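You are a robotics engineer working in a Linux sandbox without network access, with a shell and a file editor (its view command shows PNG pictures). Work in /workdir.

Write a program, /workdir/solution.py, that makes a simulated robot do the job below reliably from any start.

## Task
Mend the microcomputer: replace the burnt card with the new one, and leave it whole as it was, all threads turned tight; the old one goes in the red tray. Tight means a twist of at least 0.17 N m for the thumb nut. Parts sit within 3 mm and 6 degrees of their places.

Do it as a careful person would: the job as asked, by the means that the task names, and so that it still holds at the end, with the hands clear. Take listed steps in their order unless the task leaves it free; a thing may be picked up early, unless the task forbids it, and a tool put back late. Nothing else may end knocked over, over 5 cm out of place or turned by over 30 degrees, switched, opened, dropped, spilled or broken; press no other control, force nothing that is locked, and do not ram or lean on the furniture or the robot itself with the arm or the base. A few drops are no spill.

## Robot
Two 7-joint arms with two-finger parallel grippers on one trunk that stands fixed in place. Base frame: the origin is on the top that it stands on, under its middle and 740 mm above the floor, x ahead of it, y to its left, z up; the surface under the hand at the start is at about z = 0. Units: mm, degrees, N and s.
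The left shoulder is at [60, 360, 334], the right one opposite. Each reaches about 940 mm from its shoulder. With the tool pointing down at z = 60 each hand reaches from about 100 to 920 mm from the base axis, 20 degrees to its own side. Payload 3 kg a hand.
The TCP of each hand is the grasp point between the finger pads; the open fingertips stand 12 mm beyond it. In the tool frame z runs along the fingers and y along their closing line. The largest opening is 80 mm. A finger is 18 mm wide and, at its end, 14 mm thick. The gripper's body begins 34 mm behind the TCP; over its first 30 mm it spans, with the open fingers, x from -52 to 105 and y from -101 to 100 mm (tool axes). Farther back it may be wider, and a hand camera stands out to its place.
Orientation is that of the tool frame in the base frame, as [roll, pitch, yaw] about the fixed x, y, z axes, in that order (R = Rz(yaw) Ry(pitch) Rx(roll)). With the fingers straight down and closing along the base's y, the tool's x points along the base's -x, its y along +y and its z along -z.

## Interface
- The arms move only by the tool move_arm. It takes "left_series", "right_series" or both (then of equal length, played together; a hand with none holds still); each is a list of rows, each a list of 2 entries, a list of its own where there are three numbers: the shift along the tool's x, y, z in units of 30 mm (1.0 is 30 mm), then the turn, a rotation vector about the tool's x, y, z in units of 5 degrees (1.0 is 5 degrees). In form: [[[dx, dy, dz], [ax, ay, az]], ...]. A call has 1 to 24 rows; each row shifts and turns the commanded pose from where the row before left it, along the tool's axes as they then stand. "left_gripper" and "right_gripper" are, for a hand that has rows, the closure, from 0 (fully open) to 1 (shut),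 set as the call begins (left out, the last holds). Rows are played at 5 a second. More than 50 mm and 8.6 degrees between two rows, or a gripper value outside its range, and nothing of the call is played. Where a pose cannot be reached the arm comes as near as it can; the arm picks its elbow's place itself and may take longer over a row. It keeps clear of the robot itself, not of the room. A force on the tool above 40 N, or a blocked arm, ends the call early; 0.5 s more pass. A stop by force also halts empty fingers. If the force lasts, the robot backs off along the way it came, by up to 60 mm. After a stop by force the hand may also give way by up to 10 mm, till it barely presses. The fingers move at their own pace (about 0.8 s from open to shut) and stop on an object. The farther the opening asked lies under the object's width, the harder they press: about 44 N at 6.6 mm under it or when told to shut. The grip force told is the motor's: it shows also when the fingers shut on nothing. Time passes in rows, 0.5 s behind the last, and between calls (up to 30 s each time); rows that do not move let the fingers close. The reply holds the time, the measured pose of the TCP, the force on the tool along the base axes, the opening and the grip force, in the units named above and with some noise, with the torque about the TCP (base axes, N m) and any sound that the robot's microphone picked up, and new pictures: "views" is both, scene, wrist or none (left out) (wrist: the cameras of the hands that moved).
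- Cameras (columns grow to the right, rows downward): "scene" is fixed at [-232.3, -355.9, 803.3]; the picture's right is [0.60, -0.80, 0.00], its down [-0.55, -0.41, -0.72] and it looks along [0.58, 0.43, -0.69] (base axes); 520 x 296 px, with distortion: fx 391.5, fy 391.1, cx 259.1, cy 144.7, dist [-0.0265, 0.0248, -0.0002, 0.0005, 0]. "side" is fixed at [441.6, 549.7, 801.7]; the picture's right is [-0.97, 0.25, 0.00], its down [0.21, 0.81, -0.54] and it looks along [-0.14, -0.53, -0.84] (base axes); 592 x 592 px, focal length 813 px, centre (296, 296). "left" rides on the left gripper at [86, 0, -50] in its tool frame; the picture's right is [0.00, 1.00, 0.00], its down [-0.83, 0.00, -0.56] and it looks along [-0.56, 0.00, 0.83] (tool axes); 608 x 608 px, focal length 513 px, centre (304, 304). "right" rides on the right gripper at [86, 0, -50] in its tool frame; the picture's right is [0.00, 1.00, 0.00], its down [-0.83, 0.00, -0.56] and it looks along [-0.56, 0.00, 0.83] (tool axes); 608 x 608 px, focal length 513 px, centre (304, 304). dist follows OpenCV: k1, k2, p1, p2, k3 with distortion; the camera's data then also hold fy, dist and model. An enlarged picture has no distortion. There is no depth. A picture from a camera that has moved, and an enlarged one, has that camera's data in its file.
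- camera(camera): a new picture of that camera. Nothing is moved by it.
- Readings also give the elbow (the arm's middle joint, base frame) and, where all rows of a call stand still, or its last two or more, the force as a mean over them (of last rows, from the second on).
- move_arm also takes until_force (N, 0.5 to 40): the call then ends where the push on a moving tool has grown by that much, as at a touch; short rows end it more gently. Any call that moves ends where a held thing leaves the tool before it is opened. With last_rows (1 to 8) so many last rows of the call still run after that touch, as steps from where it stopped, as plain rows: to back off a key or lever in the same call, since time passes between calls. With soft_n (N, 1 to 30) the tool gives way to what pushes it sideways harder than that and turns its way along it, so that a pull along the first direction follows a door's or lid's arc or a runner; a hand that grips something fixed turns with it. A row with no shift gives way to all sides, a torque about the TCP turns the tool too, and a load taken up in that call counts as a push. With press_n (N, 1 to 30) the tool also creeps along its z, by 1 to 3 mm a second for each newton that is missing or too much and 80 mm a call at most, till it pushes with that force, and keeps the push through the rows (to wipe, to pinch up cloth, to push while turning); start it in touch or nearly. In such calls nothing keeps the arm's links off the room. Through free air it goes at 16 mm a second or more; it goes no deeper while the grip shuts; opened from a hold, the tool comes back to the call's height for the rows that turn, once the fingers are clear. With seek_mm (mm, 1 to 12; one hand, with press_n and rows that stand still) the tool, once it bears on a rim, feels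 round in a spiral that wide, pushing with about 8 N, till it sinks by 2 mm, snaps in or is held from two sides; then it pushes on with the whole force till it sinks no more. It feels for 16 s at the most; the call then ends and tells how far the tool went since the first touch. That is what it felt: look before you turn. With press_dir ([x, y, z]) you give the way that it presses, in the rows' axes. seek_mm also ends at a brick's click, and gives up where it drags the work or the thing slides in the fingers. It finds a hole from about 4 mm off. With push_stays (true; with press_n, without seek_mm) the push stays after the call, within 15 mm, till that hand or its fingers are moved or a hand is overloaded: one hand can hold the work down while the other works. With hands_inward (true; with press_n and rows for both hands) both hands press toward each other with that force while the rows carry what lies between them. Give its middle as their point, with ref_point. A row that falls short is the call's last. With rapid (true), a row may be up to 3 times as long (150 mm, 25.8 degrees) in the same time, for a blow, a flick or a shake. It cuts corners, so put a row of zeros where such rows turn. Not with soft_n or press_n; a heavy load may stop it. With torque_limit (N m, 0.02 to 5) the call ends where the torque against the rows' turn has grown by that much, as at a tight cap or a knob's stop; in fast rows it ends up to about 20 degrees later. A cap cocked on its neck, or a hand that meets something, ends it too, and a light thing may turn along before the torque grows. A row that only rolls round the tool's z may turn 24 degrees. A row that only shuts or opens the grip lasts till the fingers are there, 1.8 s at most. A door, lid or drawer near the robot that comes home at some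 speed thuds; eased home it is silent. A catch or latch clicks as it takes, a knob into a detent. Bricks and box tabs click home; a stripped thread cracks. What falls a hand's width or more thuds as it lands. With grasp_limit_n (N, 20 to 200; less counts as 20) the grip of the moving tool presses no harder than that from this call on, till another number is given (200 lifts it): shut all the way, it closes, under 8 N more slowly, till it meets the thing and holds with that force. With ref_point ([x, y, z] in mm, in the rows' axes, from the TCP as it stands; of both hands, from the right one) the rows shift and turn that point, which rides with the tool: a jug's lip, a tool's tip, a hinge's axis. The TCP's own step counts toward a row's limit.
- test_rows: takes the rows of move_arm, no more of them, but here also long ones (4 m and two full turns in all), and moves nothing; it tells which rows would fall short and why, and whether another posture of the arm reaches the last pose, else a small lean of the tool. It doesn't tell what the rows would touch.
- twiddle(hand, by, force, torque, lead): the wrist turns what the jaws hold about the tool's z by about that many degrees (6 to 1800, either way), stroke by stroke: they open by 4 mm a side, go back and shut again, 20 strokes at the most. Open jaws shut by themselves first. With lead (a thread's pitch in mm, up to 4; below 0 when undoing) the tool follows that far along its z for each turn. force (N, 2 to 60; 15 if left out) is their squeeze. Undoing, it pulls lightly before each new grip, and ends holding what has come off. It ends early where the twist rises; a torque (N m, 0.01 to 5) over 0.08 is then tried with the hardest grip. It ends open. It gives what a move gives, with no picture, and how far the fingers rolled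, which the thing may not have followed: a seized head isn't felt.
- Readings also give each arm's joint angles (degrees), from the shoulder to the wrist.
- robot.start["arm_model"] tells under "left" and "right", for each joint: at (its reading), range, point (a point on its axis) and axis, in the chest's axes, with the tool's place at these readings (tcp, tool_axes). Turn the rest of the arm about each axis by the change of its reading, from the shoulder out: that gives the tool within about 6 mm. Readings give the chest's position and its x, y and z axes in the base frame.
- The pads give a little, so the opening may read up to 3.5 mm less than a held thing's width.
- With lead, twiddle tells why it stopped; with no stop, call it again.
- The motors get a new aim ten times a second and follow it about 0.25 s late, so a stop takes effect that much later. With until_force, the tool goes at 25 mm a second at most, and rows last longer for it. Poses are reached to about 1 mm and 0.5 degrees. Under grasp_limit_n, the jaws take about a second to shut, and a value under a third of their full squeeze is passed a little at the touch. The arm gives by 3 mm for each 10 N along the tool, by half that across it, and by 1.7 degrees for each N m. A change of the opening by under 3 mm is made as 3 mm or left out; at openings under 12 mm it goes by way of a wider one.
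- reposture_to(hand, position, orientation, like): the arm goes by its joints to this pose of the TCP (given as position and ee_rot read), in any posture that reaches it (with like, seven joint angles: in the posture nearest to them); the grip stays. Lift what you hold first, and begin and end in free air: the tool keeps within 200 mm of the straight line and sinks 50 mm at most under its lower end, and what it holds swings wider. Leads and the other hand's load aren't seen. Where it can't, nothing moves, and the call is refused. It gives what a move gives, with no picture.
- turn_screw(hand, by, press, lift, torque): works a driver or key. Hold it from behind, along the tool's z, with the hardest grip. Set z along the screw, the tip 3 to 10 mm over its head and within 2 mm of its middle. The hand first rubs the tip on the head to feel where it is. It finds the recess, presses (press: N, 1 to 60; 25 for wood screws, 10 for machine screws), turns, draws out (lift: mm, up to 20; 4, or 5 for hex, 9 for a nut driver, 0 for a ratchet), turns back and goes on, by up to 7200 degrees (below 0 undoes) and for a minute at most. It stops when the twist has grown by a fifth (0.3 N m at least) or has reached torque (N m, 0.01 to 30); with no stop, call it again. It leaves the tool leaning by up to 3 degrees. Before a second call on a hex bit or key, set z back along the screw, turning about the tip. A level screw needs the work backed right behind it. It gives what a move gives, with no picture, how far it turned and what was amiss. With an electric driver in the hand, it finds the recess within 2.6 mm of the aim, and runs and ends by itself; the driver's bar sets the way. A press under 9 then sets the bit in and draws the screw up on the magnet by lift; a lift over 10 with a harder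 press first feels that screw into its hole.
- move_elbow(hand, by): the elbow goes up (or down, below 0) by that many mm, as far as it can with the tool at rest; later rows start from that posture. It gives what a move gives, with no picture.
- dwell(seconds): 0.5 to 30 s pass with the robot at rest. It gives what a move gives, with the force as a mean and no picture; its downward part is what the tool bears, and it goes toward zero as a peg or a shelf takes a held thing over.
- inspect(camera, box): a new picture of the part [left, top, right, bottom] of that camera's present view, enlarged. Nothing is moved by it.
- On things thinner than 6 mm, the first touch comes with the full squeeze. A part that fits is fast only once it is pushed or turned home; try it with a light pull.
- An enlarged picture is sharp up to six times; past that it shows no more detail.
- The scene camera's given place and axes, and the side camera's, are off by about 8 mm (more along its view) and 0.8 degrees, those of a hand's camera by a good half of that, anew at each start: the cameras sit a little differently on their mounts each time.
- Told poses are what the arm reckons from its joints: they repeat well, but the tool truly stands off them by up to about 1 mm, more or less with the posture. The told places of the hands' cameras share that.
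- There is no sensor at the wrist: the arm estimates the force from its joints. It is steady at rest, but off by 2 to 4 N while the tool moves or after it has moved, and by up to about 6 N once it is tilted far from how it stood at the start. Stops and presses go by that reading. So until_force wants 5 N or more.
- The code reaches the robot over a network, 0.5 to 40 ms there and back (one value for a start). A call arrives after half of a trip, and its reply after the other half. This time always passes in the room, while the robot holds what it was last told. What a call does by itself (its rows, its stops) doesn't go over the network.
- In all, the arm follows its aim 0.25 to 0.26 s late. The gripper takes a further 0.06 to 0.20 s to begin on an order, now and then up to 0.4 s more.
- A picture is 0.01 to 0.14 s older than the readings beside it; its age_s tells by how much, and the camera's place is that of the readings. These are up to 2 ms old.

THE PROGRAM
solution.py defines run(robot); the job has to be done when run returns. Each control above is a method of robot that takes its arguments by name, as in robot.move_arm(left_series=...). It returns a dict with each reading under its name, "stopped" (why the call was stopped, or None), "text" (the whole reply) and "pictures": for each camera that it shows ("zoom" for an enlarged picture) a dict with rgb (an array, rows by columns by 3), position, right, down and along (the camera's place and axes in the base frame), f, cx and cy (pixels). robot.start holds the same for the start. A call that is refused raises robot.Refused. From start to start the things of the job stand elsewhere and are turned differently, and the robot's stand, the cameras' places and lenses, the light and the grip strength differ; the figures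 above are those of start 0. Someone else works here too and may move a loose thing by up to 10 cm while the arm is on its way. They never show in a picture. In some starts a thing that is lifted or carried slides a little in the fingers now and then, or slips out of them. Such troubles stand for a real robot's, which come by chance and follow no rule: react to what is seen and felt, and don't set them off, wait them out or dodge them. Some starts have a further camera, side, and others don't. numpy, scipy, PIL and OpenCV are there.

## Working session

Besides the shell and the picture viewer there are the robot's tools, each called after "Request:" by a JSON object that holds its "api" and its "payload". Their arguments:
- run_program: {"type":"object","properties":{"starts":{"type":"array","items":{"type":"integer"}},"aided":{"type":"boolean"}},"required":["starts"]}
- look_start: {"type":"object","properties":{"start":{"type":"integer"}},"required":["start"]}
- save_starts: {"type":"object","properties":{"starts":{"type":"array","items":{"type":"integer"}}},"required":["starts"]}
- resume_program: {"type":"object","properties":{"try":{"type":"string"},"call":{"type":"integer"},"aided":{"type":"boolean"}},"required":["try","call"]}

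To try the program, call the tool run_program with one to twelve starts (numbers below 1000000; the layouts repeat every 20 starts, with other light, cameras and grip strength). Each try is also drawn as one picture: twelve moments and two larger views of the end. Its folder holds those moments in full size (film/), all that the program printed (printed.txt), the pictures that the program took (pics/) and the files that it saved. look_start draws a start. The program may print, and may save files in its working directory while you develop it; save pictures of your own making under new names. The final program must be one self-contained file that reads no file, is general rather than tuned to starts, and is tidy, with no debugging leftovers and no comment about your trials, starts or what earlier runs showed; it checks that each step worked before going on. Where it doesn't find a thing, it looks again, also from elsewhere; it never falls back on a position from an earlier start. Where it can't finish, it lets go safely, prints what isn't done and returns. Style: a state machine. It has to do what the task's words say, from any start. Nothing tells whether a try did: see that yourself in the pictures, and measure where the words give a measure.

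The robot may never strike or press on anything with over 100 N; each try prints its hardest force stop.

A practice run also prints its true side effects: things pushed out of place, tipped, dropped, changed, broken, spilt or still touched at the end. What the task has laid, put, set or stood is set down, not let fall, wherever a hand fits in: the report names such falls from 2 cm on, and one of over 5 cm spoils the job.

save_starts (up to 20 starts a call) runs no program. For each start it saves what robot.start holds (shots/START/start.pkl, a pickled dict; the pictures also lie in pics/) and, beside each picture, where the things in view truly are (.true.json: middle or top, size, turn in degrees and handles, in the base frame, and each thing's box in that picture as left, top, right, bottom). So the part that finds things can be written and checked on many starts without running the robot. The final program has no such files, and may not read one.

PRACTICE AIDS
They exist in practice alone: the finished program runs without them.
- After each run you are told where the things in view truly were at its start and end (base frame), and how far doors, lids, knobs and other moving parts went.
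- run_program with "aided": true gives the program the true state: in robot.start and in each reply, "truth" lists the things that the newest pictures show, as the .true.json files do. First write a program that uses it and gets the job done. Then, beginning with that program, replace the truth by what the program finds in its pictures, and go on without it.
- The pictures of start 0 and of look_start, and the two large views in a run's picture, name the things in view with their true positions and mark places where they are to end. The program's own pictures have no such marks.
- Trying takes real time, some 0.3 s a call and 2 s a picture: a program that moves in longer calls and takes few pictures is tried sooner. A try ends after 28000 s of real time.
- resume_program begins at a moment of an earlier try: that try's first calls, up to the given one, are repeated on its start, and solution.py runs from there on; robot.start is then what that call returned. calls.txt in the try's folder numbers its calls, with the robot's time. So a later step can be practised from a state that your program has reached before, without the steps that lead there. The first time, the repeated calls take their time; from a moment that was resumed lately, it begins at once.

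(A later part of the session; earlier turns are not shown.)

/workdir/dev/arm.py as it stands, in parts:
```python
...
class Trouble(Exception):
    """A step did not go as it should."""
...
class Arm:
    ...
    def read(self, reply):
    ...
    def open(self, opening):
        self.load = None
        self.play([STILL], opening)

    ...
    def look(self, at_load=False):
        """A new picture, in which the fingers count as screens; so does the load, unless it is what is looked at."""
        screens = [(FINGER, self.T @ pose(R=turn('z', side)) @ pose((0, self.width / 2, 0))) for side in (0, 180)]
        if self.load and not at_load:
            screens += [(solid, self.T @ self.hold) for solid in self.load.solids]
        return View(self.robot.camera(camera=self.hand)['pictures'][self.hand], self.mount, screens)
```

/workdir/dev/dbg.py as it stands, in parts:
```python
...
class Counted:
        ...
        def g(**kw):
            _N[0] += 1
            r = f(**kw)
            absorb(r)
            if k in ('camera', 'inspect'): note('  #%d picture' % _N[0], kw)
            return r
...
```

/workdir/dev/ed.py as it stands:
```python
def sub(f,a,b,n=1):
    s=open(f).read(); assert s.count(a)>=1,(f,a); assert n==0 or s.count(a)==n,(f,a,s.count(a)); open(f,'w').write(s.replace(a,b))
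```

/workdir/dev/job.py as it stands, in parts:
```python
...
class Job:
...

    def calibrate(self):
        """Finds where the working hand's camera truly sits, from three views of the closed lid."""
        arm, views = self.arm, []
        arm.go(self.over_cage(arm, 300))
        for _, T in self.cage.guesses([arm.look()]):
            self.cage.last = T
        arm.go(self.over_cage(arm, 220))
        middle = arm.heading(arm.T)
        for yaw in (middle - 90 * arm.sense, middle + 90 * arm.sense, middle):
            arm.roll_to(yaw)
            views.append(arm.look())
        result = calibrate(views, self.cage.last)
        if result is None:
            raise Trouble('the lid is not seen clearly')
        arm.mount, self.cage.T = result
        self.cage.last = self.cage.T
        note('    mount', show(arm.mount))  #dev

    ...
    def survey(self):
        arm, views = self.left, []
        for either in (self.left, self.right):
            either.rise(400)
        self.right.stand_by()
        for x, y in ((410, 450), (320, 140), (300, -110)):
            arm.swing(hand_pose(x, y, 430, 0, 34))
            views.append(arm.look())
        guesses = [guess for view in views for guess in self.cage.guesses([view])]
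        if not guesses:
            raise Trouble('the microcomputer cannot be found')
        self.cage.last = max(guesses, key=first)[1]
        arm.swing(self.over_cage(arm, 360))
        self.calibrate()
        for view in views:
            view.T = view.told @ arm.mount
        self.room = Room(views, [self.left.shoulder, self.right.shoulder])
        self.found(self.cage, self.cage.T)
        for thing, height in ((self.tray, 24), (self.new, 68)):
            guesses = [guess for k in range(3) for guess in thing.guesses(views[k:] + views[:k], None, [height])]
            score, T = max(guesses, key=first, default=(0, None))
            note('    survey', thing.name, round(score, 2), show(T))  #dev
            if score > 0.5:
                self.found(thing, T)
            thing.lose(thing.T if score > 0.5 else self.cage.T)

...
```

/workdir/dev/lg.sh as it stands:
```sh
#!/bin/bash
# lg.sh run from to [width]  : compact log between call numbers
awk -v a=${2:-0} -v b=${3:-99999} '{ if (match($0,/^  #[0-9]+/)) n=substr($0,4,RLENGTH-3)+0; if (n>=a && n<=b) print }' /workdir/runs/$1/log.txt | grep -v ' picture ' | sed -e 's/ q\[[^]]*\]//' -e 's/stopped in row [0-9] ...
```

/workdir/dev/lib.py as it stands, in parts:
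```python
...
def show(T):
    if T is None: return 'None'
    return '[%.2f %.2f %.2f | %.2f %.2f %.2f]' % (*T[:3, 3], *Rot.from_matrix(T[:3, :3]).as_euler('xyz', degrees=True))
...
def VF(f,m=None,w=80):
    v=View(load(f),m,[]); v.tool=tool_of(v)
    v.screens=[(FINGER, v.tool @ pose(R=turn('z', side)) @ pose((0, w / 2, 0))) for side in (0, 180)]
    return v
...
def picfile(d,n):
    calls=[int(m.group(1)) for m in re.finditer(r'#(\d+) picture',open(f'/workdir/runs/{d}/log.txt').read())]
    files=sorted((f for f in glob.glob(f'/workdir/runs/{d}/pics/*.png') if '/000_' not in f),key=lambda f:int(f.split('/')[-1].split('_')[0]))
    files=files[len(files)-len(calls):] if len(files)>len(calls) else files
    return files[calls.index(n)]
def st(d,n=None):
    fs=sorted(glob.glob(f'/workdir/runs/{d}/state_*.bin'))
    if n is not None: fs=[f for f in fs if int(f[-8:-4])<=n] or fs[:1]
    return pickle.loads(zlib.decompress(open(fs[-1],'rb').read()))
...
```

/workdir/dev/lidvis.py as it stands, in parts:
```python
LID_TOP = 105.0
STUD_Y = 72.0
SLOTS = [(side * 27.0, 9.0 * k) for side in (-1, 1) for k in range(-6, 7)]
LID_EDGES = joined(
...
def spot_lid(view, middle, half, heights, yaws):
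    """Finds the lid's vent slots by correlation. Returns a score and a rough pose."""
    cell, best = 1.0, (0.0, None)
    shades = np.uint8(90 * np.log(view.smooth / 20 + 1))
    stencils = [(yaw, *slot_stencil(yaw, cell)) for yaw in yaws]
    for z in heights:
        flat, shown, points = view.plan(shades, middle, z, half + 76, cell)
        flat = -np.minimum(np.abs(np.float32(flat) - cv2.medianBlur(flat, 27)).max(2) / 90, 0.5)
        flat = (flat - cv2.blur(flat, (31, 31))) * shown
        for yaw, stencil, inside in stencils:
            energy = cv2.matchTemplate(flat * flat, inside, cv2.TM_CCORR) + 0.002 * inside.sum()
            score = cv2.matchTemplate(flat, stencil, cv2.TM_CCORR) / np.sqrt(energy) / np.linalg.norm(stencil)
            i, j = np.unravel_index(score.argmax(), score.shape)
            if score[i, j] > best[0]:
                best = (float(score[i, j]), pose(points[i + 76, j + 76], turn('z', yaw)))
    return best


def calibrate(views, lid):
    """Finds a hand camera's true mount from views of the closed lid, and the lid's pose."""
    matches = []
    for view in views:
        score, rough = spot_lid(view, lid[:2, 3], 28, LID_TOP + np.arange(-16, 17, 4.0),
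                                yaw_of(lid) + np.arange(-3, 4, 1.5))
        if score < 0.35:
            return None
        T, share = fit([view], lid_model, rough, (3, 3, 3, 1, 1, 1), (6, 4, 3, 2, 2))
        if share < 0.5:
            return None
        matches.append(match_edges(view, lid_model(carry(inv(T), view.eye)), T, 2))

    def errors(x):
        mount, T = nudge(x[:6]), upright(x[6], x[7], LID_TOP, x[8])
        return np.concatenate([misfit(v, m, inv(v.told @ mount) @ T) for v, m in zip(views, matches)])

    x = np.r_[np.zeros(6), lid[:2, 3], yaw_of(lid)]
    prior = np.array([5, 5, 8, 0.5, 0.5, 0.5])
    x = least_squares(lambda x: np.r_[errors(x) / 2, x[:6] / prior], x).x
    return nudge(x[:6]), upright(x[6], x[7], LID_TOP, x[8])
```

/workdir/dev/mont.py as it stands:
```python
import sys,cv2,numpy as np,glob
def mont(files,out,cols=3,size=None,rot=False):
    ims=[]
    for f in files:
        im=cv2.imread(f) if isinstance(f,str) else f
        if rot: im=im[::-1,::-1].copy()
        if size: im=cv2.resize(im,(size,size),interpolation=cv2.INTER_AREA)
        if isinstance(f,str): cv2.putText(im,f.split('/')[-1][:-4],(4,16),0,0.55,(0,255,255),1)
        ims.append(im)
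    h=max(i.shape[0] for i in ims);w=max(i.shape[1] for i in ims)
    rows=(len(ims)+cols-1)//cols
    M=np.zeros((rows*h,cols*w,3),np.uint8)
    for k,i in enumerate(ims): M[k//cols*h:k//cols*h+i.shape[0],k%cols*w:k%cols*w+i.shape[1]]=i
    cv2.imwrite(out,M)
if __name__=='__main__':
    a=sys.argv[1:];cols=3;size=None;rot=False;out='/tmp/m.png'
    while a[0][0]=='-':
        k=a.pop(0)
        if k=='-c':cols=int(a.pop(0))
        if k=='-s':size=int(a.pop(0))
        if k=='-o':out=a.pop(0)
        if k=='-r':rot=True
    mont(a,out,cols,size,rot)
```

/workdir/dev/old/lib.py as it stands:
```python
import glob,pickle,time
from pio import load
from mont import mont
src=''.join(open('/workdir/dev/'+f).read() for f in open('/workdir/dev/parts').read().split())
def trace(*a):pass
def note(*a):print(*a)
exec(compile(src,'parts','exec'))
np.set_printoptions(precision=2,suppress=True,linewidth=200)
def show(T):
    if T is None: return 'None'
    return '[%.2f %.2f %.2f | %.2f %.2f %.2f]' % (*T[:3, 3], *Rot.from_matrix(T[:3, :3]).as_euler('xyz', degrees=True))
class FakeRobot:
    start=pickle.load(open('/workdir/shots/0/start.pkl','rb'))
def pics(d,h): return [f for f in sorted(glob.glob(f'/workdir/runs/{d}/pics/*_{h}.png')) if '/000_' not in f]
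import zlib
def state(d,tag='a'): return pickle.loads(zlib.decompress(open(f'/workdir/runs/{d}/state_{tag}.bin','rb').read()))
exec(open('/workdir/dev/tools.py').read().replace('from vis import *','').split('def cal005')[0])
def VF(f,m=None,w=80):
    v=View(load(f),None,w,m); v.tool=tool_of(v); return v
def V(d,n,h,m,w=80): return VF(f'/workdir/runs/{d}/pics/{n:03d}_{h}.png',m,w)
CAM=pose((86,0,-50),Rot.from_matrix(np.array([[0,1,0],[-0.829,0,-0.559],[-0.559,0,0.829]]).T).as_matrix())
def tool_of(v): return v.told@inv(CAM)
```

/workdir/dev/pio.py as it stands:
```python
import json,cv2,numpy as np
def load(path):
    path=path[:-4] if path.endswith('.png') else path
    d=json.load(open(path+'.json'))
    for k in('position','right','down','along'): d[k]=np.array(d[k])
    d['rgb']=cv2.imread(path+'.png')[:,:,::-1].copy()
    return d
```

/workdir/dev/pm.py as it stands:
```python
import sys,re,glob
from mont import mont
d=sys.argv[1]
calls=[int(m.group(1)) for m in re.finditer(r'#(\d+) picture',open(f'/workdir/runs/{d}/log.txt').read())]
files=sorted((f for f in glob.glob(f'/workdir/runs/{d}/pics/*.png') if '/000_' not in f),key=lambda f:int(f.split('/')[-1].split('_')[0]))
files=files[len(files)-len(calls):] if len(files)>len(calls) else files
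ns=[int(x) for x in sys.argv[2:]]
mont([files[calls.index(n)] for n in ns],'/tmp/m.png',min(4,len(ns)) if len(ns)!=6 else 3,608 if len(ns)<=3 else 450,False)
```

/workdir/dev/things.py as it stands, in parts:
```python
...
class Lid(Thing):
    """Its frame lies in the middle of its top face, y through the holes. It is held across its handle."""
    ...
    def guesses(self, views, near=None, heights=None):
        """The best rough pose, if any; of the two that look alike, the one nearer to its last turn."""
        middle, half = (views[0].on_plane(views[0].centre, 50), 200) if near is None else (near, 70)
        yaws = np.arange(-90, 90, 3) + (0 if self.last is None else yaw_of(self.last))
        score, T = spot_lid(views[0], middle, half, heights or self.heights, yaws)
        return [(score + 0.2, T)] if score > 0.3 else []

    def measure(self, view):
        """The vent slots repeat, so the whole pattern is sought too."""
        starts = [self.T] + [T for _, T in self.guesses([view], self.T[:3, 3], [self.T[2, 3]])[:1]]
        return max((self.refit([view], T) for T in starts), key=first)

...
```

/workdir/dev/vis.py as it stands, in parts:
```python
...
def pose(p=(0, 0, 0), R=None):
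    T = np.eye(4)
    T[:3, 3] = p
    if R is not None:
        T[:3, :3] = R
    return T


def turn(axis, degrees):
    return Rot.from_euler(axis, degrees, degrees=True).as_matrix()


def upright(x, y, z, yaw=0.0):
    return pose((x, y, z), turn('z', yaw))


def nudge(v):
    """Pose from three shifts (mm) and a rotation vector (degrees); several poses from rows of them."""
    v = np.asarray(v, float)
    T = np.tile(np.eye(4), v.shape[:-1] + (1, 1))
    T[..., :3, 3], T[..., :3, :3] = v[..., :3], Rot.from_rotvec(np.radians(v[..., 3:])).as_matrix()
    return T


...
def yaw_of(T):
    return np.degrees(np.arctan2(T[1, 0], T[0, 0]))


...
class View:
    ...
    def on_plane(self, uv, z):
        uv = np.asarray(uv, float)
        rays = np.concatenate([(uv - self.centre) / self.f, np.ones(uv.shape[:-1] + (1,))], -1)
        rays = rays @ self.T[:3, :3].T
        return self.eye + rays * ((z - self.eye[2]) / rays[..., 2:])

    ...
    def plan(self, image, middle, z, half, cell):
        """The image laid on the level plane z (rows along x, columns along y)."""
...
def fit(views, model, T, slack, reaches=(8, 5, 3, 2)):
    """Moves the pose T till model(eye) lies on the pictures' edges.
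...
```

```bash
cd /workdir/dev; ./lg.sh 017_start56 0 40 200 | head -60
```

```text
#0 t0.0 L __init__<__init__<develop p[457.6 363.3 329.6] y0.1 F[0.0, 0.0, 0.0] T0.0 w80.0 
#0 t0.0 R __init__<__init__<develop p[481.3 -62.6 371.4] y0.1 F[0.0, 0.0, 0.0] T0.0 w80.0 
STATE survey the bench call 0
#1 t1.2 L go<rise<survey p[457.5 363.0 400.0] y0.1 F[1.0, 2.0, -0.9] T-0.13 w80.0 
#2 t1.9 R go<rise<survey p[481.0 -62.6 400.9] y0.1 F[-0.6, 0.2, -0.1] T-0.06 w80.0 
#3 t4.2 R swing<stand_by<survey p[440.8 -359.4 399.7] y0.1 F[-0.3, -0.3, -0.1] T-0.03 w80.0 
#4 t7.4 R swing<stand_by<survey p[112.1 -947.1 400.1] y-84.9 F[1.6, -0.5, -1.0] T-0.1 w80.0 
#5 t9.1 L swing<survey p[410.6 450.3 429.3] y0.2 F[2.9, 2.2, -1.4] T0.16 w80.0 
#7 t10.9 L swing<survey p[320.4 139.6 430.3] y-0.2 F[0.3, 1.1, -0.6] T0.01 w80.0 
#9 t13.3 L swing<survey p[299.9 -109.5 430.1] y0.1 F[0.5, 3.2, -1.1] T0.12 w80.0 
#11 t18.5 L swing<survey p[278.9 99.1 359.8] y-90.0 F[0.2, 0.9, 0.1] T-0.11 w80.0 
#12 t19.5 L go<calibrate<survey p[277.9 99.9 300.4] y-90.0 F[1.6, 2.1, -2.2] T-0.03 w80.0 
#14 t21.1 L go<calibrate<survey p[282.3 144.7 219.3] y-90.0 F[1.1, 2.3, -1.7] T-0.06 w80.0 
#15 t22.5 L roll_to<calibrate<survey p[282.3 144.7 219.6] y0.7 F[0.2, 1.9, -0.3] T-0.07 w80.0 
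#17 t24.7 L roll_to<calibrate<survey p[282.0 144.7 219.4] y-181.1 F[0.8, 2.1, -1.0] T-0.11 w80.0 
#19 t26.1 L roll_to<calibrate<survey p[282.0 144.4 219.4] y-89.2 F[-0.1, 1.1, -0.6] T-0.1 w80.0 
mount [4.39 15.17 12.67 | 4.51 -1.51 2.41]
leaflet 0.86 [456 144 0 | 0 0 -18]
TRUE cage [281.1 118.3  58. ] err [ 1.1 28.3 -0. ] yaw -2.5/-90.0 tilt 0.0/0
TRUE lid [281.1 118.3 115.5] err [ 1.1 28.3  0.5] yaw -2.5/-90.0 tilt 0.0/0
TRUE right nut [277.9  46.4 113.5] err [-2.1 28.4 -0.5] yaw -2.5/-90.0 tilt 0.0/0
TRUE left nut [284.2 190.3 113.5] err [ 4.2 28.3 -0.5] yaw -2.5/-90.0 tilt 0.0/0
survey red tray 0.92 [297.59 -109.41 -0 | 0 0 0.38]
TRUE red tray [ 297.6 -109.4    4. ] err [-28.4  -3.4  -0. ] yaw 0.4/92.0 tilt 0.0/None
survey new card 0.69 [111.52 180.32 76.05 | -36.72 -53.43 49.88]
TRUE new card [142.  184.1  59.3] err [-10.   -0.9  18.3] yaw 49.9/-81.0 tilt 61.5/1
STATE undo the right nut call 20
#21 t30.5 L travel<see_cage<undo p[277.0 46.6 165.1] y-92.9 F[1.3, 1.2, 0.7] T-0.08 w80.0 
refit cage [282.17 117.57 105 | 0 0 -2.60] share 0.20 None
refit cage [285.34 88.06 105 | 0 0 -3.03] share 0.24 None
TROUBLE undo the right nut the cage is not where it was
#23 t33.2 L feel<back_off p[277.2 46.3 210.6] y-92.9 F[0.0, 1.7, -1.0] T-0.08 w80.0 
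STATE undo the right nut call 23
#24 t34.7 L travel<views_of<examine p[274.6 113.7 235.3] y-99.9 F[1.5, 1.7, -1.9] T-0.07 w80.0 
#26 t37.0 L travel<views_of<examine p[315.2 186.5 236.9] y-140.4 F[-1.0, 1.1, -0.4] T-0.08 w80.0 
#27 t38.4 L raise_elbow<travel<views_of p[315.2 186.5 236.7] y-140.2 F[0.1, 1.7, -0.6] T-0.11 w80.0 left hand out of reach, approached as far as the arm can: row 1
refit cage [282.41 93.89 105 | 0 0 -2.53] share 0.36 None
refit cage [282.40 93.88 105 | 0 0 -2.52] share 0.36 None
examine cage [282.92 160.28  93.  ] 0.84 [282.41 93.89 105 | 0 0 -2.53]
#29 t40.8 L travel<views_of<places_to_examine p[346.0 182.8 290.9] y-159.9 F[-0.1, 1.6, -2.9] T-0.2 w80.0 
#31 t44.8 L travel<views_of<places_to_examine p[310.1 137.0 294.5] y-40.0 F[1.4, 2.8, 0.3] T-0.02 w80.0 
#33 t49.9 L travel<views_of<examine p[305.3 166.4 237.6] y-140.0 F[0.0, 2.9, -0.6] T0.07 w80.0 
#35 t52.9 L travel<views_of<examine p[257.3 47.2 208.9] y-100.0 F[0.9, 1.5, -2.7] T0.03 w80.0 
refit cage [284.21 82.49 105 | 0 0 -3.57] share 0.30 None
refit cage [284.75 91.14 105 | 0 0 -3.58] share 0.31 None
examine cage [273.13 139.4   93.  ] 0.69 [284.21 82.49 105 | 0 0 -3.57]
#37 t56.3 L travel<views_of<places_to_examine p[397.1 303.4 289.0] y-60.1 F[0.1, 1.4, -0.9] T-0.11 w80.0 
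#39 t58.9 L travel<views_of<places_to_examine p[481.2 287.4 289.1] y-140.2 F[1.8, 1.1, -0.7] T-0.17 w80.0 
```

```bash
cd /workdir/dev; python pm.py 017_start56 10 13 16 18 20 22
```

```text
(no output)
```

View /tmp/m.png

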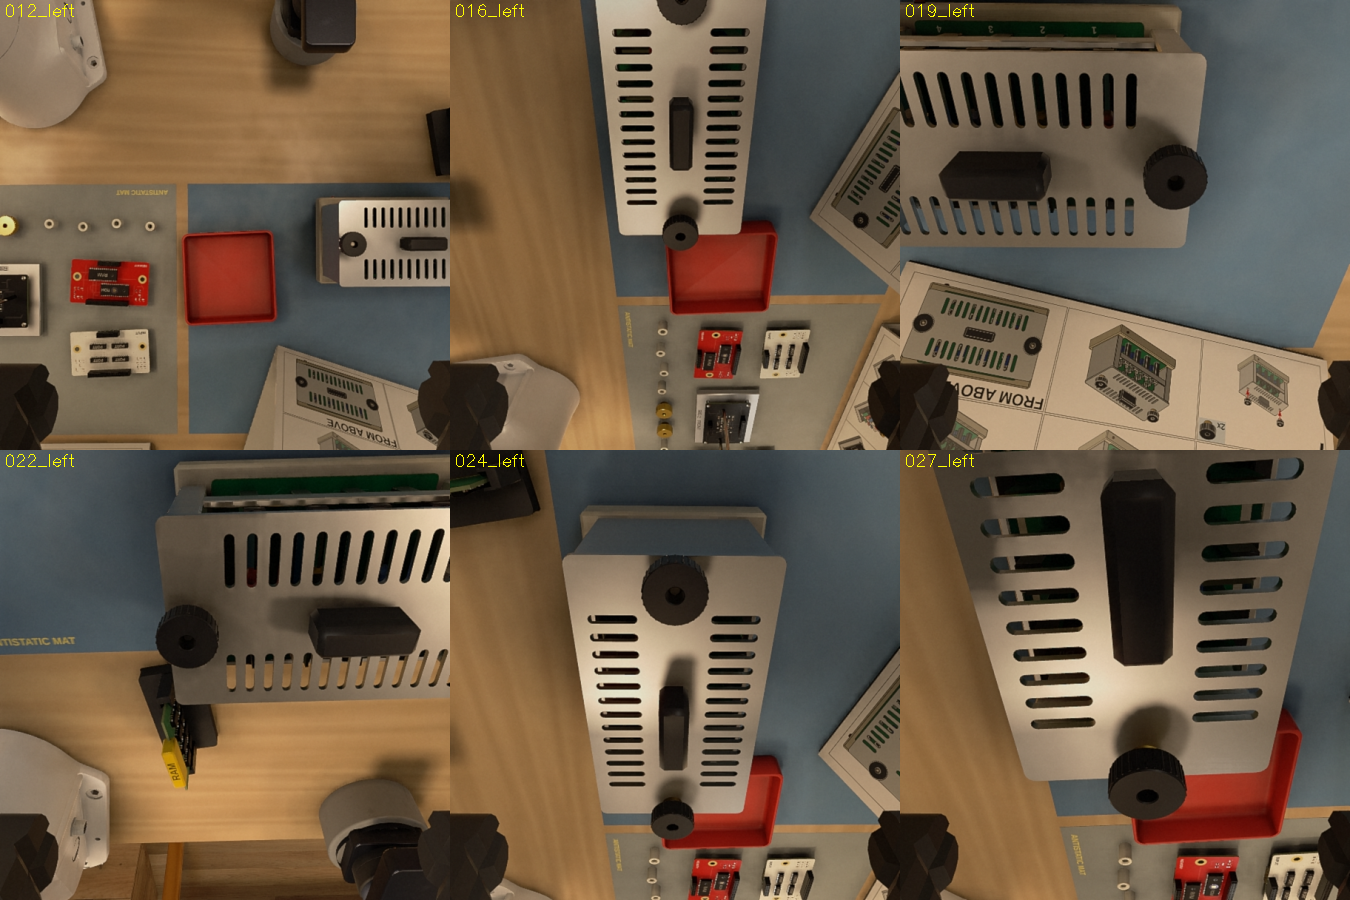

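```bash
cd /workdir/dev; ./py <<'EOF'
from lib import *
for d in ['017_start56','017_start42','017_start61','017_start55']:
    v=VF(picfile(d,13)); s=st(d,30); true=np.array({'017_start56':(280,90),'017_start42':(280,90),'017_start61':(180,40),'017_start55':(180,-10)}[d])
    print(d)
    for z in (89,97,105,113,121):
        sc,T=spot_lid(v,v.on_plane(v.centre,50),200,[z],np.arange(-90,90,3))
        sc2,T2=spot_lid(v,true,10,[z],np.arange(-6,7,1.5))
        print('  ',z,round(sc,2),show(T),round(sc2,2),show(T2))
v=VF(picfile('017_start56',13))
shades = np.uint8(90 * np.log(v.smooth / 20 + 1))
flat, shown, points = v.plan(shades, (280,110), 105, 130, 1.0)
f = -np.minimum(np.abs(np.float32(flat) - cv2.medianBlur(flat, 27)).max(2) / 90, 0.5)
f = (f - cv2.blur(f, (31, 31))) * shown
im=np.hstack([flat, np.dstack([np.uint8(np.clip(128+f*300,0,255))]*3)])
cv2.imwrite('/tmp/m.png',cv2.resize(im[...,::-1],None,fx=2.5,fy=2.5))
EOF
```

```text
017_start56
   89 0.28 [225.68 87.14 89.00 | 0.00 0.00 0.00] 0.24 [281.00 88.00 89.00 | 0.00 0.00 1.50]
   97 0.34 [281.68 171.14 97.00 | 0.00 0.00 0.00] 0.18 [282.00 91.00 97.00 | 0.00 0.00 0.00]
   105 0.44 [281.68 145.14 105.00 | 0.00 0.00 0.00] 0.38 [282.00 80.00 105.00 | 0.00 0.00 0.00]
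   113 0.66 [281.68 101.14 113.00 | 0.00 0.00 0.00] 0.64 [282.00 92.00 113.00 | 0.00 0.00 0.00]
   121 0.68 [281.68 104.14 121.00 | 0.00 0.00 0.00] 0.57 [282.00 95.00 121.00 | 0.00 0.00 0.00]
017_start42
   89 0.36 [279.08 147.77 89.00 | 0.00 0.00 0.00] 0.16 [279.00 100.00 89.00 | 0.00 0.00 0.00]
   97 0.44 [280.08 112.77 97.00 | 0.00 0.00 0.00] 0.43 [280.00 85.00 97.00 | 0.00 0.00 0.00]
   105 0.69 [280.08 87.77 105.00 | 0.00 0.00 0.00] 0.7 [280.00 88.00 105.00 | 0.00 0.00 0.00]
   113 0.61 [280.08 90.77 113.00 | 0.00 0.00 0.00] 0.62 [280.00 91.00 113.00 | 0.00 0.00 0.00]
   121 0.28 [285.08 93.77 121.00 | 0.00 0.00 0.00] 0.28 [285.00 94.00 121.00 | 0.00 0.00 0.00]
017_start61
   89 0.39 [179.03 108.72 89.00 | 0.00 0.00 0.00] 0.2 [179.00 43.00 89.00 | 0.00 0.00 0.00]
   97 0.51 [179.03 36.72 97.00 | 0.00 0.00 0.00] 0.5 [179.00 46.00 97.00 | 0.00 0.00 0.00]
   105 0.75 [179.03 39.72 105.00 | 0.00 0.00 0.00] 0.77 [179.00 39.00 105.00 | 0.00 0.00 0.00]
   113 0.59 [179.03 41.72 113.00 | 0.00 0.00 0.00] 0.61 [179.00 42.00 113.00 | 0.00 0.00 0.00]
   121 0.3 [181.03 -16.28 121.00 | 0.00 0.00 0.00] 0.25 [183.00 45.00 121.00 | 0.00 0.00 0.00]
017_start55
   89 0.4 [174.29 41.12 89.00 | 0.00 0.00 0.00] 0.25 [174.00 -5.00 89.00 | 0.00 0.00 0.00]
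   97 0.6 [174.29 -11.88 97.00 | 0.00 0.00 0.00] 0.61 [174.00 -12.00 97.00 | 0.00 0.00 0.00]
   105 0.78 [174.29 -9.88 105.00 | 0.00 0.00 0.00] 0.79 [174.00 -9.00 105.00 | 0.00 0.00 0.00]
   113 0.55 [174.29 -6.88 113.00 | 0.00 0.00 0.00] 0.54 [174.00 -7.00 113.00 | 0.00 0.00 0.00]
   121 0.27 [178.29 48.12 121.00 | 0.00 0.00 0.00] 0.19 [178.00 -4.00 121.00 | 0.00 0.00 0.00]
```

View /tmp/m.png

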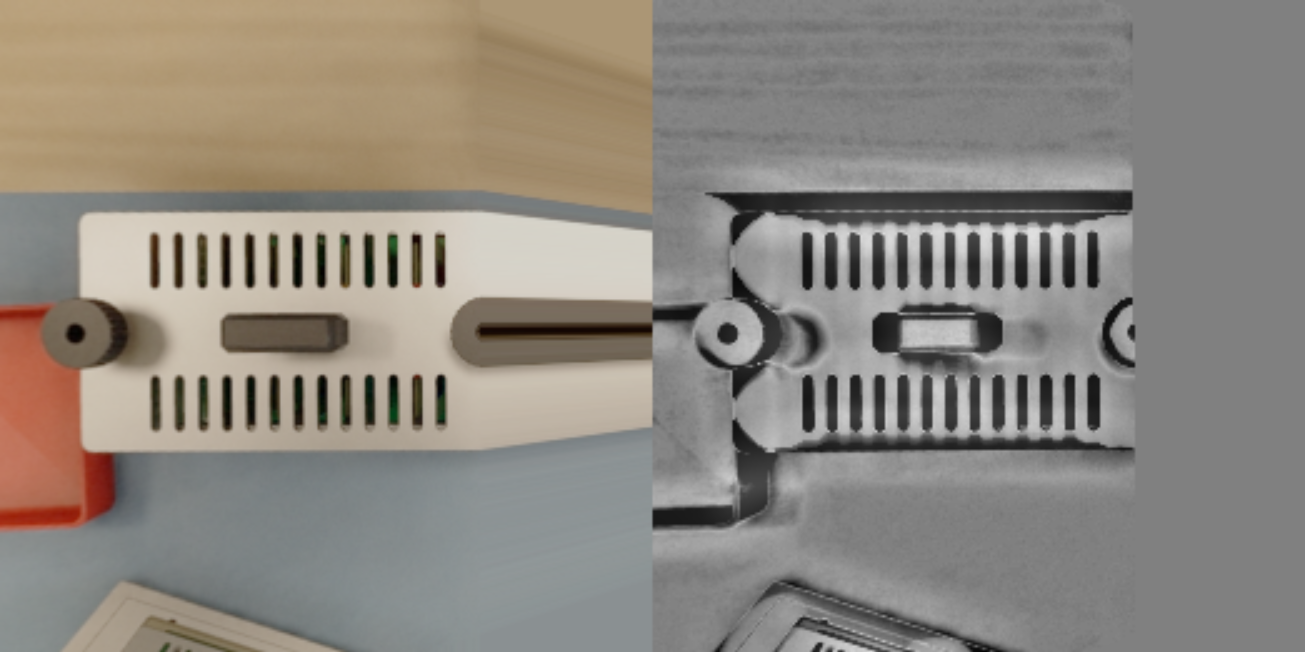

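```bash
cd /workdir/dev; python - <<'EOF'
from ed import sub
sub('lidvis.py', '''    """Finds the lid's vent slots by correlation. Returns a score and a rough pose."""
    cell, best = 1.0, (0.0, None)
''', '''    """Finds the lid's vent slots by correlation. Returns scores and rough poses: the best, and one slot to either side."""
    cell, best = 1.0, (0.0, None)
''')
sub('lidvis.py', '''turn('z', yaw)))
    return best
''', '''turn('z', yaw)))
    return [(best[0] + 0.2, best[1] @ pose((0, y, 0))) for y in (0, -9, 9) if best[0] > 0.3]
''')
sub('lidvis.py', '''        score, rough = spot_lid(view, lid[:2, 3], 28, LID_TOP + np.arange(-16, 17, 4.0),
                                yaw_of(lid) + np.arange(-3, 4, 1.5))
        if score < 0.35:
            return None
        T, share = fit([view], lid_model, rough, (3, 3, 3, 1, 1, 1), (6, 4, 3, 2, 2))
        if share < 0.5:
            return None
''', '''        guesses = spot_lid(view, lid[:2, 3], 32, SEEMING_HEIGHTS, yaw_of(lid) + np.arange(-3, 4, 1.5))
        T, share = max((fit([view], lid_model, T, (3, 3, 3, 1, 1, 1), (6, 4, 3, 2, 2)) for _, T in guesses),
                       key=lambda pair: pair[1], default=(None, 0))
        note('    view', show(T), round(share, 2))  #dev
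        if share < 0.5:
            return None
''')
sub('lidvis.py', '''    return nudge(x[:6]), upright(x[6], x[7], LID_TOP, x[8])
''', '''    note('    calibration', x, np.median(np.abs(errors(x))))  #dev
    if np.median(np.abs(errors(x))) > 0.6 or np.linalg.norm(x[3:6]) > 2.5:
        return None
    return nudge(x[:6]), upright(x[6], x[7], LID_TOP, x[8])
''')
sub('lidvis.py', '''    """Finds a hand camera's true mount from views of the closed lid, and the lid's pose."""''',
'''    """Finds a hand camera's true mount from views of the closed lid, and the lid's pose; None if they do not agree."""''')
sub('lidvis.py', "STUD_Y = 72.0\n", "SEEMING_HEIGHTS = LID_TOP + np.arange(-20, 21, 4)\nSTUD_Y = 72.0\n")
sub('things.py', '''        """The best rough pose, if any; of the two that look alike, the one nearer to its last turn."""
        middle, half = (views[0].on_plane(views[0].centre, 50), 200) if near is None else (near, 70)
        yaws = np.arange(-90, 90, 3) + (0 if self.last is None else yaw_of(self.last))
        score, T = spot_lid(views[0], middle, half, heights or self.heights, yaws)
        return [(score + 0.2, T)] if score > 0.3 else []
''', '''        """Of the two turns that look alike, the one nearer to its last turn counts."""
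        middle, half = (views[0].on_plane(views[0].centre, 50), 200) if near is None else (near, 70)
        yaws = np.arange(-90, 90, 3) + (0 if self.last is None else yaw_of(self.last))
        return spot_lid(views[0], middle, half, self.heights if heights is None else heights, yaws)
''')
sub('things.py', "[self.T[2, 3]])[:1]]", "[self.T[2, 3]])]")
sub('job.py', '''        for _, T in self.cage.guesses([arm.look()]):
            self.cage.last = T
''', '''        self.spot_cage([arm.look()])
''')
sub('job.py', '''    def calibrate(self):
''', '''    def spot_cage(self, views):
        """Finds the closed cage roughly, in pictures by a camera that is not calibrated yet."""
        guesses = [guess for view in views for guess in self.lid.guesses([view], None, SEEMING_HEIGHTS)]
        if not guesses:
            raise Trouble('the microcomputer cannot be found')
        T = max(guesses, key=first)[1]
        self.cage.last = upright(*T[:2, 3], LID_TOP, yaw_of(T))

    def calibrate(self):
''')
sub('job.py', '''        guesses = [guess for view in views for guess in self.cage.guesses([view])]
        if not guesses:
            raise Trouble('the microcomputer cannot be found')
        self.cage.last = max(guesses, key=first)[1]
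''', '''        self.spot_cage(views)
''')
EOF
./py <<'EOF'
from lib import *
import lib
def note(*a):print(*a)
calibrate.__globals__['note']=note
import re
for d in ['017_start56','017_start42','017_start61','017_start55','017_start49']:
    log=open(f'/workdir/runs/{d}/log.txt').read()
    t=time.time(); g=Lid('lid').guesses([VF(picfile(d,13))],None,SEEMING_HEIGHTS); print(d,g[0][0],show(g[0][1]),time.time()-t)
    T=g[0][1]; lid=upright(*T[:2,3],105,yaw_of(T))
    ns=[int(n)+1 for n in re.findall(r'#(\d+) t\S+ [LR] roll_to<calibrate',log)]
    for k in range(0,len(ns)-2,3):
        r=calibrate([VF(picfile(d,n)) for n in ns[k:k+3]],lid)
EOF
```

```text
017_start56 0.9512553930282592 [281.68 103.14 117.00 | 0.00 0.00 0.00] 5.4140284061431885
    view [267.93 92.69 119.12 | -0.16 -0.18 0.24] 1.0
    view [293.75 88.39 118.21 | 0.68 0.08 0.22] 1.0
    view [282.63 103.37 118.63 | -0.01 0.38 0.22] 1.0
    calibration [ -3.13   3.06  18.53   0.06   0.31   0.32 280.71  90.68   0.13] 0.1639771852081205
    view [282.30 87.91 107.82 | 0.40 -0.12 0.38] 1.0
    view [278.51 93.51 107.68 | 0.05 0.11 0.34] 1.0
    view [283.74 92.56 107.95 | 0.35 0.17 0.36] 1.0
    calibration [  3.42  -2.3    1.35   0.25  -0.13  -0.23 280.68  90.81   0.49] 0.3199261630836465
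017_start42 0.9049135565757751 [280.08 89.77 109.00 | 0.00 0.00 0.00] 5.436155319213867
    view [280.43 90.93 108.65 | -0.11 -0.11 0.26] 1.0
    view [278.78 90.46 108.64 | -0.00 0.14 0.38] 1.0
    view [279.89 90.08 108.78 | -0.18 0.15 0.19] 1.0
    calibration [ -0.44  -2.14   2.69   0.17   0.05   0.08 279.62  90.7    0.23] 0.14363086823486232
    view [283.44 98.28 101.29 | 0.63 -0.49 -0.24] 1.0
    view [276.26 83.05 101.18 | -0.57 0.41 -0.30] 1.0
    view [272.31 94.48 101.16 | 0.72 0.71 -0.13] 1.0
    calibration [ -5.63   0.94  -4.99   0.55  -0.56  -0.27 279.79  90.72  -0.31] 0.181729592098504
017_start61 0.9501357793807983 [179.03 39.72 105.00 | 0.00 0.00 0.00] 5.6169960498809814
    view [179.74 39.31 106.99 | 0.00 -0.35 0.19] 1.0
    view [181.40 41.27 107.08 | -0.03 0.33 0.64] 0.99
    view [179.54 40.92 107.26 | -0.36 0.08 0.35] 1.0
    calibration [  1.08   0.5    2.25   0.34  -0.03   0.02 180.53  40.27   0.36] 0.3056484670134982
    view [184.96 38.43 107.20 | -0.04 -0.29 0.98] 1.0
    view [177.40 39.49 107.16 | -0.05 0.34 0.48] 0.99
    view [181.97 42.88 107.13 | 0.36 -0.10 0.86] 1.0
    calibration [  0.66  -3.42  -0.25   0.3   -0.01  -0.09 181.29  38.97   0.88] 0.30493273480095634
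017_start55 0.9841168642044067 [174.29 -9.88 105.00 | 0.00 0.00 0.00] 5.63692831993103
    view [178.92 -14.72 106.44 | -0.49 0.28 -0.08] 1.0
    view [180.26 -6.01 105.96 | 0.38 -0.47 0.17] 1.0
    view [175.17 -9.71 106.27 | 0.28 0.49 0.01] 1.0
    calibration [  3.15  -0.96   1.24  -0.26   0.37   0.19 179.63 -10.36   0.1 ] 0.20634337651642604
    view [179.18 -13.77 107.32 | -0.24 0.21 0.12] 1.0
    view [179.98 -5.51 107.12 | 0.26 -0.38 -0.10] 1.0
    view [183.95 -10.12 107.16 | -0.21 -0.30 0.09] 1.0
    calibration [  3.41  -1.65   1.97  -0.24   0.24   0.01 179.75  -9.67   0.18] 0.19144647822455518
017_start49 0.9990782856941223 [181.47 43.38 105.00 | 0.00 0.00 0.00] 5.193012475967407
    view [176.99 41.83 106.50 | -0.02 0.12 0.00] 1.0
    view [183.56 39.49 106.45 | 0.03 -0.16 0.13] 1.0
    view [181.13 44.05 106.63 | 0.03 0.16 -0.07] 1.0
    calibration [ -1.2    1.66   3.09  -0.06   0.02   0.04 180.17  40.69  -0.01] 0.2076254852066314
    view [185.18 38.48 106.48 | 0.01 -0.32 0.56] 1.0
    view [177.19 40.58 106.84 | 0.01 0.38 0.42] 1.0
    view [182.21 43.38 106.71 | 0.42 -0.05 0.45] 1.0
    calibration [  1.08  -2.9   -0.69   0.4   -0.    -0.02 181.11  39.57   0.49] 0.16140627189416495
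```

```bash
cd /workdir/dev; grep -E "^STATE|TROUBLE" ../runs/017_start61/log.txt | cut -c1-110 | sed -n 9,22p; ./lg.sh 017_start61 176 215 230 | grep -v -E "refit|in hand|TRUE (lid|.* nut)"
```

```text
STATE put the lid aside call 168
STATE pull the burnt card call 168
STATE lay the burnt card in the tray call 183
TROUBLE lay the burnt card in the tray something was in the way of the burnt card
STATE lay the burnt card in the tray call 190
STATE lay the burnt card in the tray call 196
STATE put the new card in its slot call 201
TROUBLE put the new card in its slot the right hand did not get where it was sent
STATE put the new card in its slot call 212
TROUBLE put the new card in its slot the cage is not where it was
STATE put the new card in its slot call 229
TROUBLE put the new card in its slot the new card slipped out of the fingers
STATE put the new card in its slot call 234
TROUBLE put the new card in its slot the left hand did not get where it was sent
TRUE cage [180.9  40.   58. ] err [-0.1 -0.   0. ] yaw 0.7/-90.0 tilt 0.0/0
slots [0.04 0.5  0.04 0.04]
TRUE burnt card [180.7  54.   65.6] err [ 0.7  1.  -0.4] yaw 0.7/-90.0 tilt 0.0/0
lays [83.99 80.61 49.71]
#177 t291.9 L go<grasp_in_slot<pull p[180.0 30.2 143.6] y-89.3 F[0.7, 0.0, 0.5] T0.22 w51.8 
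#178 t292.8 L go<grasp<grasp_in_slot p[181.1 35.1 135.3] y-89.2 F[1.0, -0.4, -0.2] T0.18 w51.8 
#179 t294.5 L feel<grasp<grasp_in_slot p[181.6 46.6 107.7] y-89.2 F[0.6, -0.2, -0.4] T0.26 w51.8 
#180 t295.8 L feel<grasp<grasp_in_slot p[180.7 50.0 103.0] y-89.2 F[1.1, -0.4, 0.0] T0.18 w51.8 
#181 t297.2 L shut<grasp<grasp_in_slot p[180.5 49.9 103.1] y-89.2 F[-0.5, -0.2, 0.0] T0.17 w35.0 
#182 t301.3 L feel<lift<pull p[180.8 48.8 148.4] y-89.2 F[0.6, -0.2, -0.6] T0.07 w35.0 heard: pop
hold [2.51 0.73 3.77 | 155.83 0.06 90.05] lean 24.2 share 0.90
TRUE burnt card [181.6  52.9 111. ] err [ 0.6 -0.1 -1. ] yaw 0.7/-90.0 tilt 0.4/0
STATE lay the burnt card in the tray call 183
lay [125.24 -143.15 54.30 | 180 25 48.99]
#184 t302.4 L go<rise<travel p[180.6 48.6 190.1] y-89.2 F[1.1, -0.1, -1.3] T0.06 w35.0 
#185 t305.3 L travel<scrap p[124.4 -143.1 137.1] y-131.3 F[2.0, 0.7, 0.6] T0.1 w35.0 
#186 t307.4 L go<descend<travel p[125.1 -143.3 98.9] y-131.3 F[2.0, 0.3, 0.9] T0.07 w35.0 
TRUE red tray [ 114.9 -156.9    4. ] err [ 0.9  0.1 -0. ] yaw -21.0/69.0 tilt 0.0/None
#188 t309.0 L feel<lower<scrap p[126.4 -143.2 85.5] y-130.8 F[1.7, 0.4, 1.2] T0.12 w35.0 TOUCH
TROUBLE lay the burnt card in the tray something was in the way of the burnt card
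#189 t313.1 L feel<lift<back_off p[126.7 -141.7 130.1] y-130.8 F[2.0, 0.5, -0.2] T-0.03 w35.0 
hold [2.58 0.27 3.27 | 155.80 -0.10 90.01] lean 24.2 share 0.89
TRUE burnt card [ 110.2 -161.2  103.2] err [ 0.2 -0.2 -0.8] yaw -40.8/-131.0 tilt 49.3/49
STATE lay the burnt card in the tray call 190
lay [125.96 -143.86 53.84 | 180 25 48.98]
#191 t314.1 L travel<scrap p[125.4 -144.1 99.0] y-131.3 F[2.2, 0.8, 0.6] T0.14 w35.0 
TRUE red tray [ 114.7 -156.8    4. ] err [ 0.7  0.2 -0. ] yaw -21.1/69.0 tilt 0.0/None
#193 t316.3 L feel<lower<scrap p[125.6 -143.6 63.4] y-130.8 F[2.2, 0.0, 0.3] T0.01 w35.0 
#194 t319.1 L feel<lower<scrap p[125.8 -143.7 53.9] y-130.8 F[2.0, 0.7, 1.6] T0.03 w35.0 TOUCH
TRUE burnt card [ 109.2 -163.1   27. ] err [ 0.2 -0.1 -0. ] yaw -40.9/-131.0 tilt 49.2/49
#195 t320.0 L open<release<scrap p[125.8 -143.7 53.8] y-130.8 F[2.2, 0.6, 0.8] T0.06 w52.1 
#196 t321.3 L go<release<scrap p[137.7 -129.6 94.9] y-131.1 F[2.6, 0.0, 1.3] T0.09 w52.1 
STATE lay the burnt card in the tray call 196
#197 t322.3 L go<rise<travel p[138.0 -128.9 149.6] y-131.1 F[2.0, 0.2, 0.0] T-0.05 w52.1 
#198 t323.4 L travel<views_of<examine p[135.1 -103.8 188.5] y-119.7 F[2.0, 0.1, 0.4] T-0.09 w80.0 
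#200 t325.5 L travel<views_of<examine p[155.3 -140.5 188.5] y-180.3 F[1.0, 1.3, -0.4] T0.25 w80.0 
examine burnt card [ 113.57 -139.86   44.66] 1.4 [128.03 -139.46 8.03 | -86.04 -0.44 -39.36]
TRUE burnt card [ 105.9 -166.5    5.6] err [-0.1  0.5 -1.4] yaw -39.4/-130.0 tilt 86.0/86
STATE put the new card in its slot call 201
#202 t330.5 L travel<withdraw<use p[180.5 40.8 360.4] y-89.0 F[0.8, 0.7, 0.6] T0.12 w80.0 
#203 t332.8 L swing<stand_by<withdraw p[439.7 360.2 400.1] y0.2 F[1.3, 0.7, 0.4] T0.1 w80.0 
#204 t336.7 L swing<stand_by<withdraw p[112.5 947.7 400.4] y84.8 F[1.0, 0.7, 0.5] T0.04 w80.0 
#205 t340.6 R swing<use<insert p[440.1 -360.5 400.0] y0.0 F[-0.9, 0.5, 1.0] T0.0 w35.6 
#206 t343.3 R swing<use<insert p[180.2 40.0 359.8] y90.9 F[0.1, 0.0, 0.6] T-0.03 w35.6 
#207 t345.1 R travel<views_of<examine p[116.3 147.5 212.0] y119.9 F[-1.5, 0.0, 1.4] T0.07 w80.0 
#209 t349.1 R travel<views_of<examine p[165.1 197.9 350.7] y46.9 F[-0.5, -0.6, -0.3] T0.15 w80.0 right hand out of reach, approached as far as the arm can: row 17 (row 17: the arm would meet the other arm; short by 5.0 mm and 6.0 
#210 t357.7 R travel<views_of<examine p[116.1 147.4 211.6] y119.8 F[-1.1, -0.6, 0.6] T-0.06 w80.0 
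TROUBLE put the new card in its slot the right hand did not get where it was sent
#211 t359.6 R travel<back_off p[181.4 40.0 280.5] y91.1 F[-1.7, 0.3, 0.0] T0.01 w80.0 
#212 t360.4 R swing<back_off p[181.4 39.6 300.0] y90.6 F[-1.3, -0.2, 0.3] T-0.01 w80.0 
STATE put the new card in its slot call 212
#213 t362.1 R travel<views_of<examine p[115.1 147.4 211.5] y120.1 F[-0.4, -0.4, -0.5] T0.05 w80.0 
#215 t367.5 R travel<views_of<examine p[182.5 152.3 184.5] y-20.0 F[-1.4, -0.1, -0.3] T0.04 w80.0 
```

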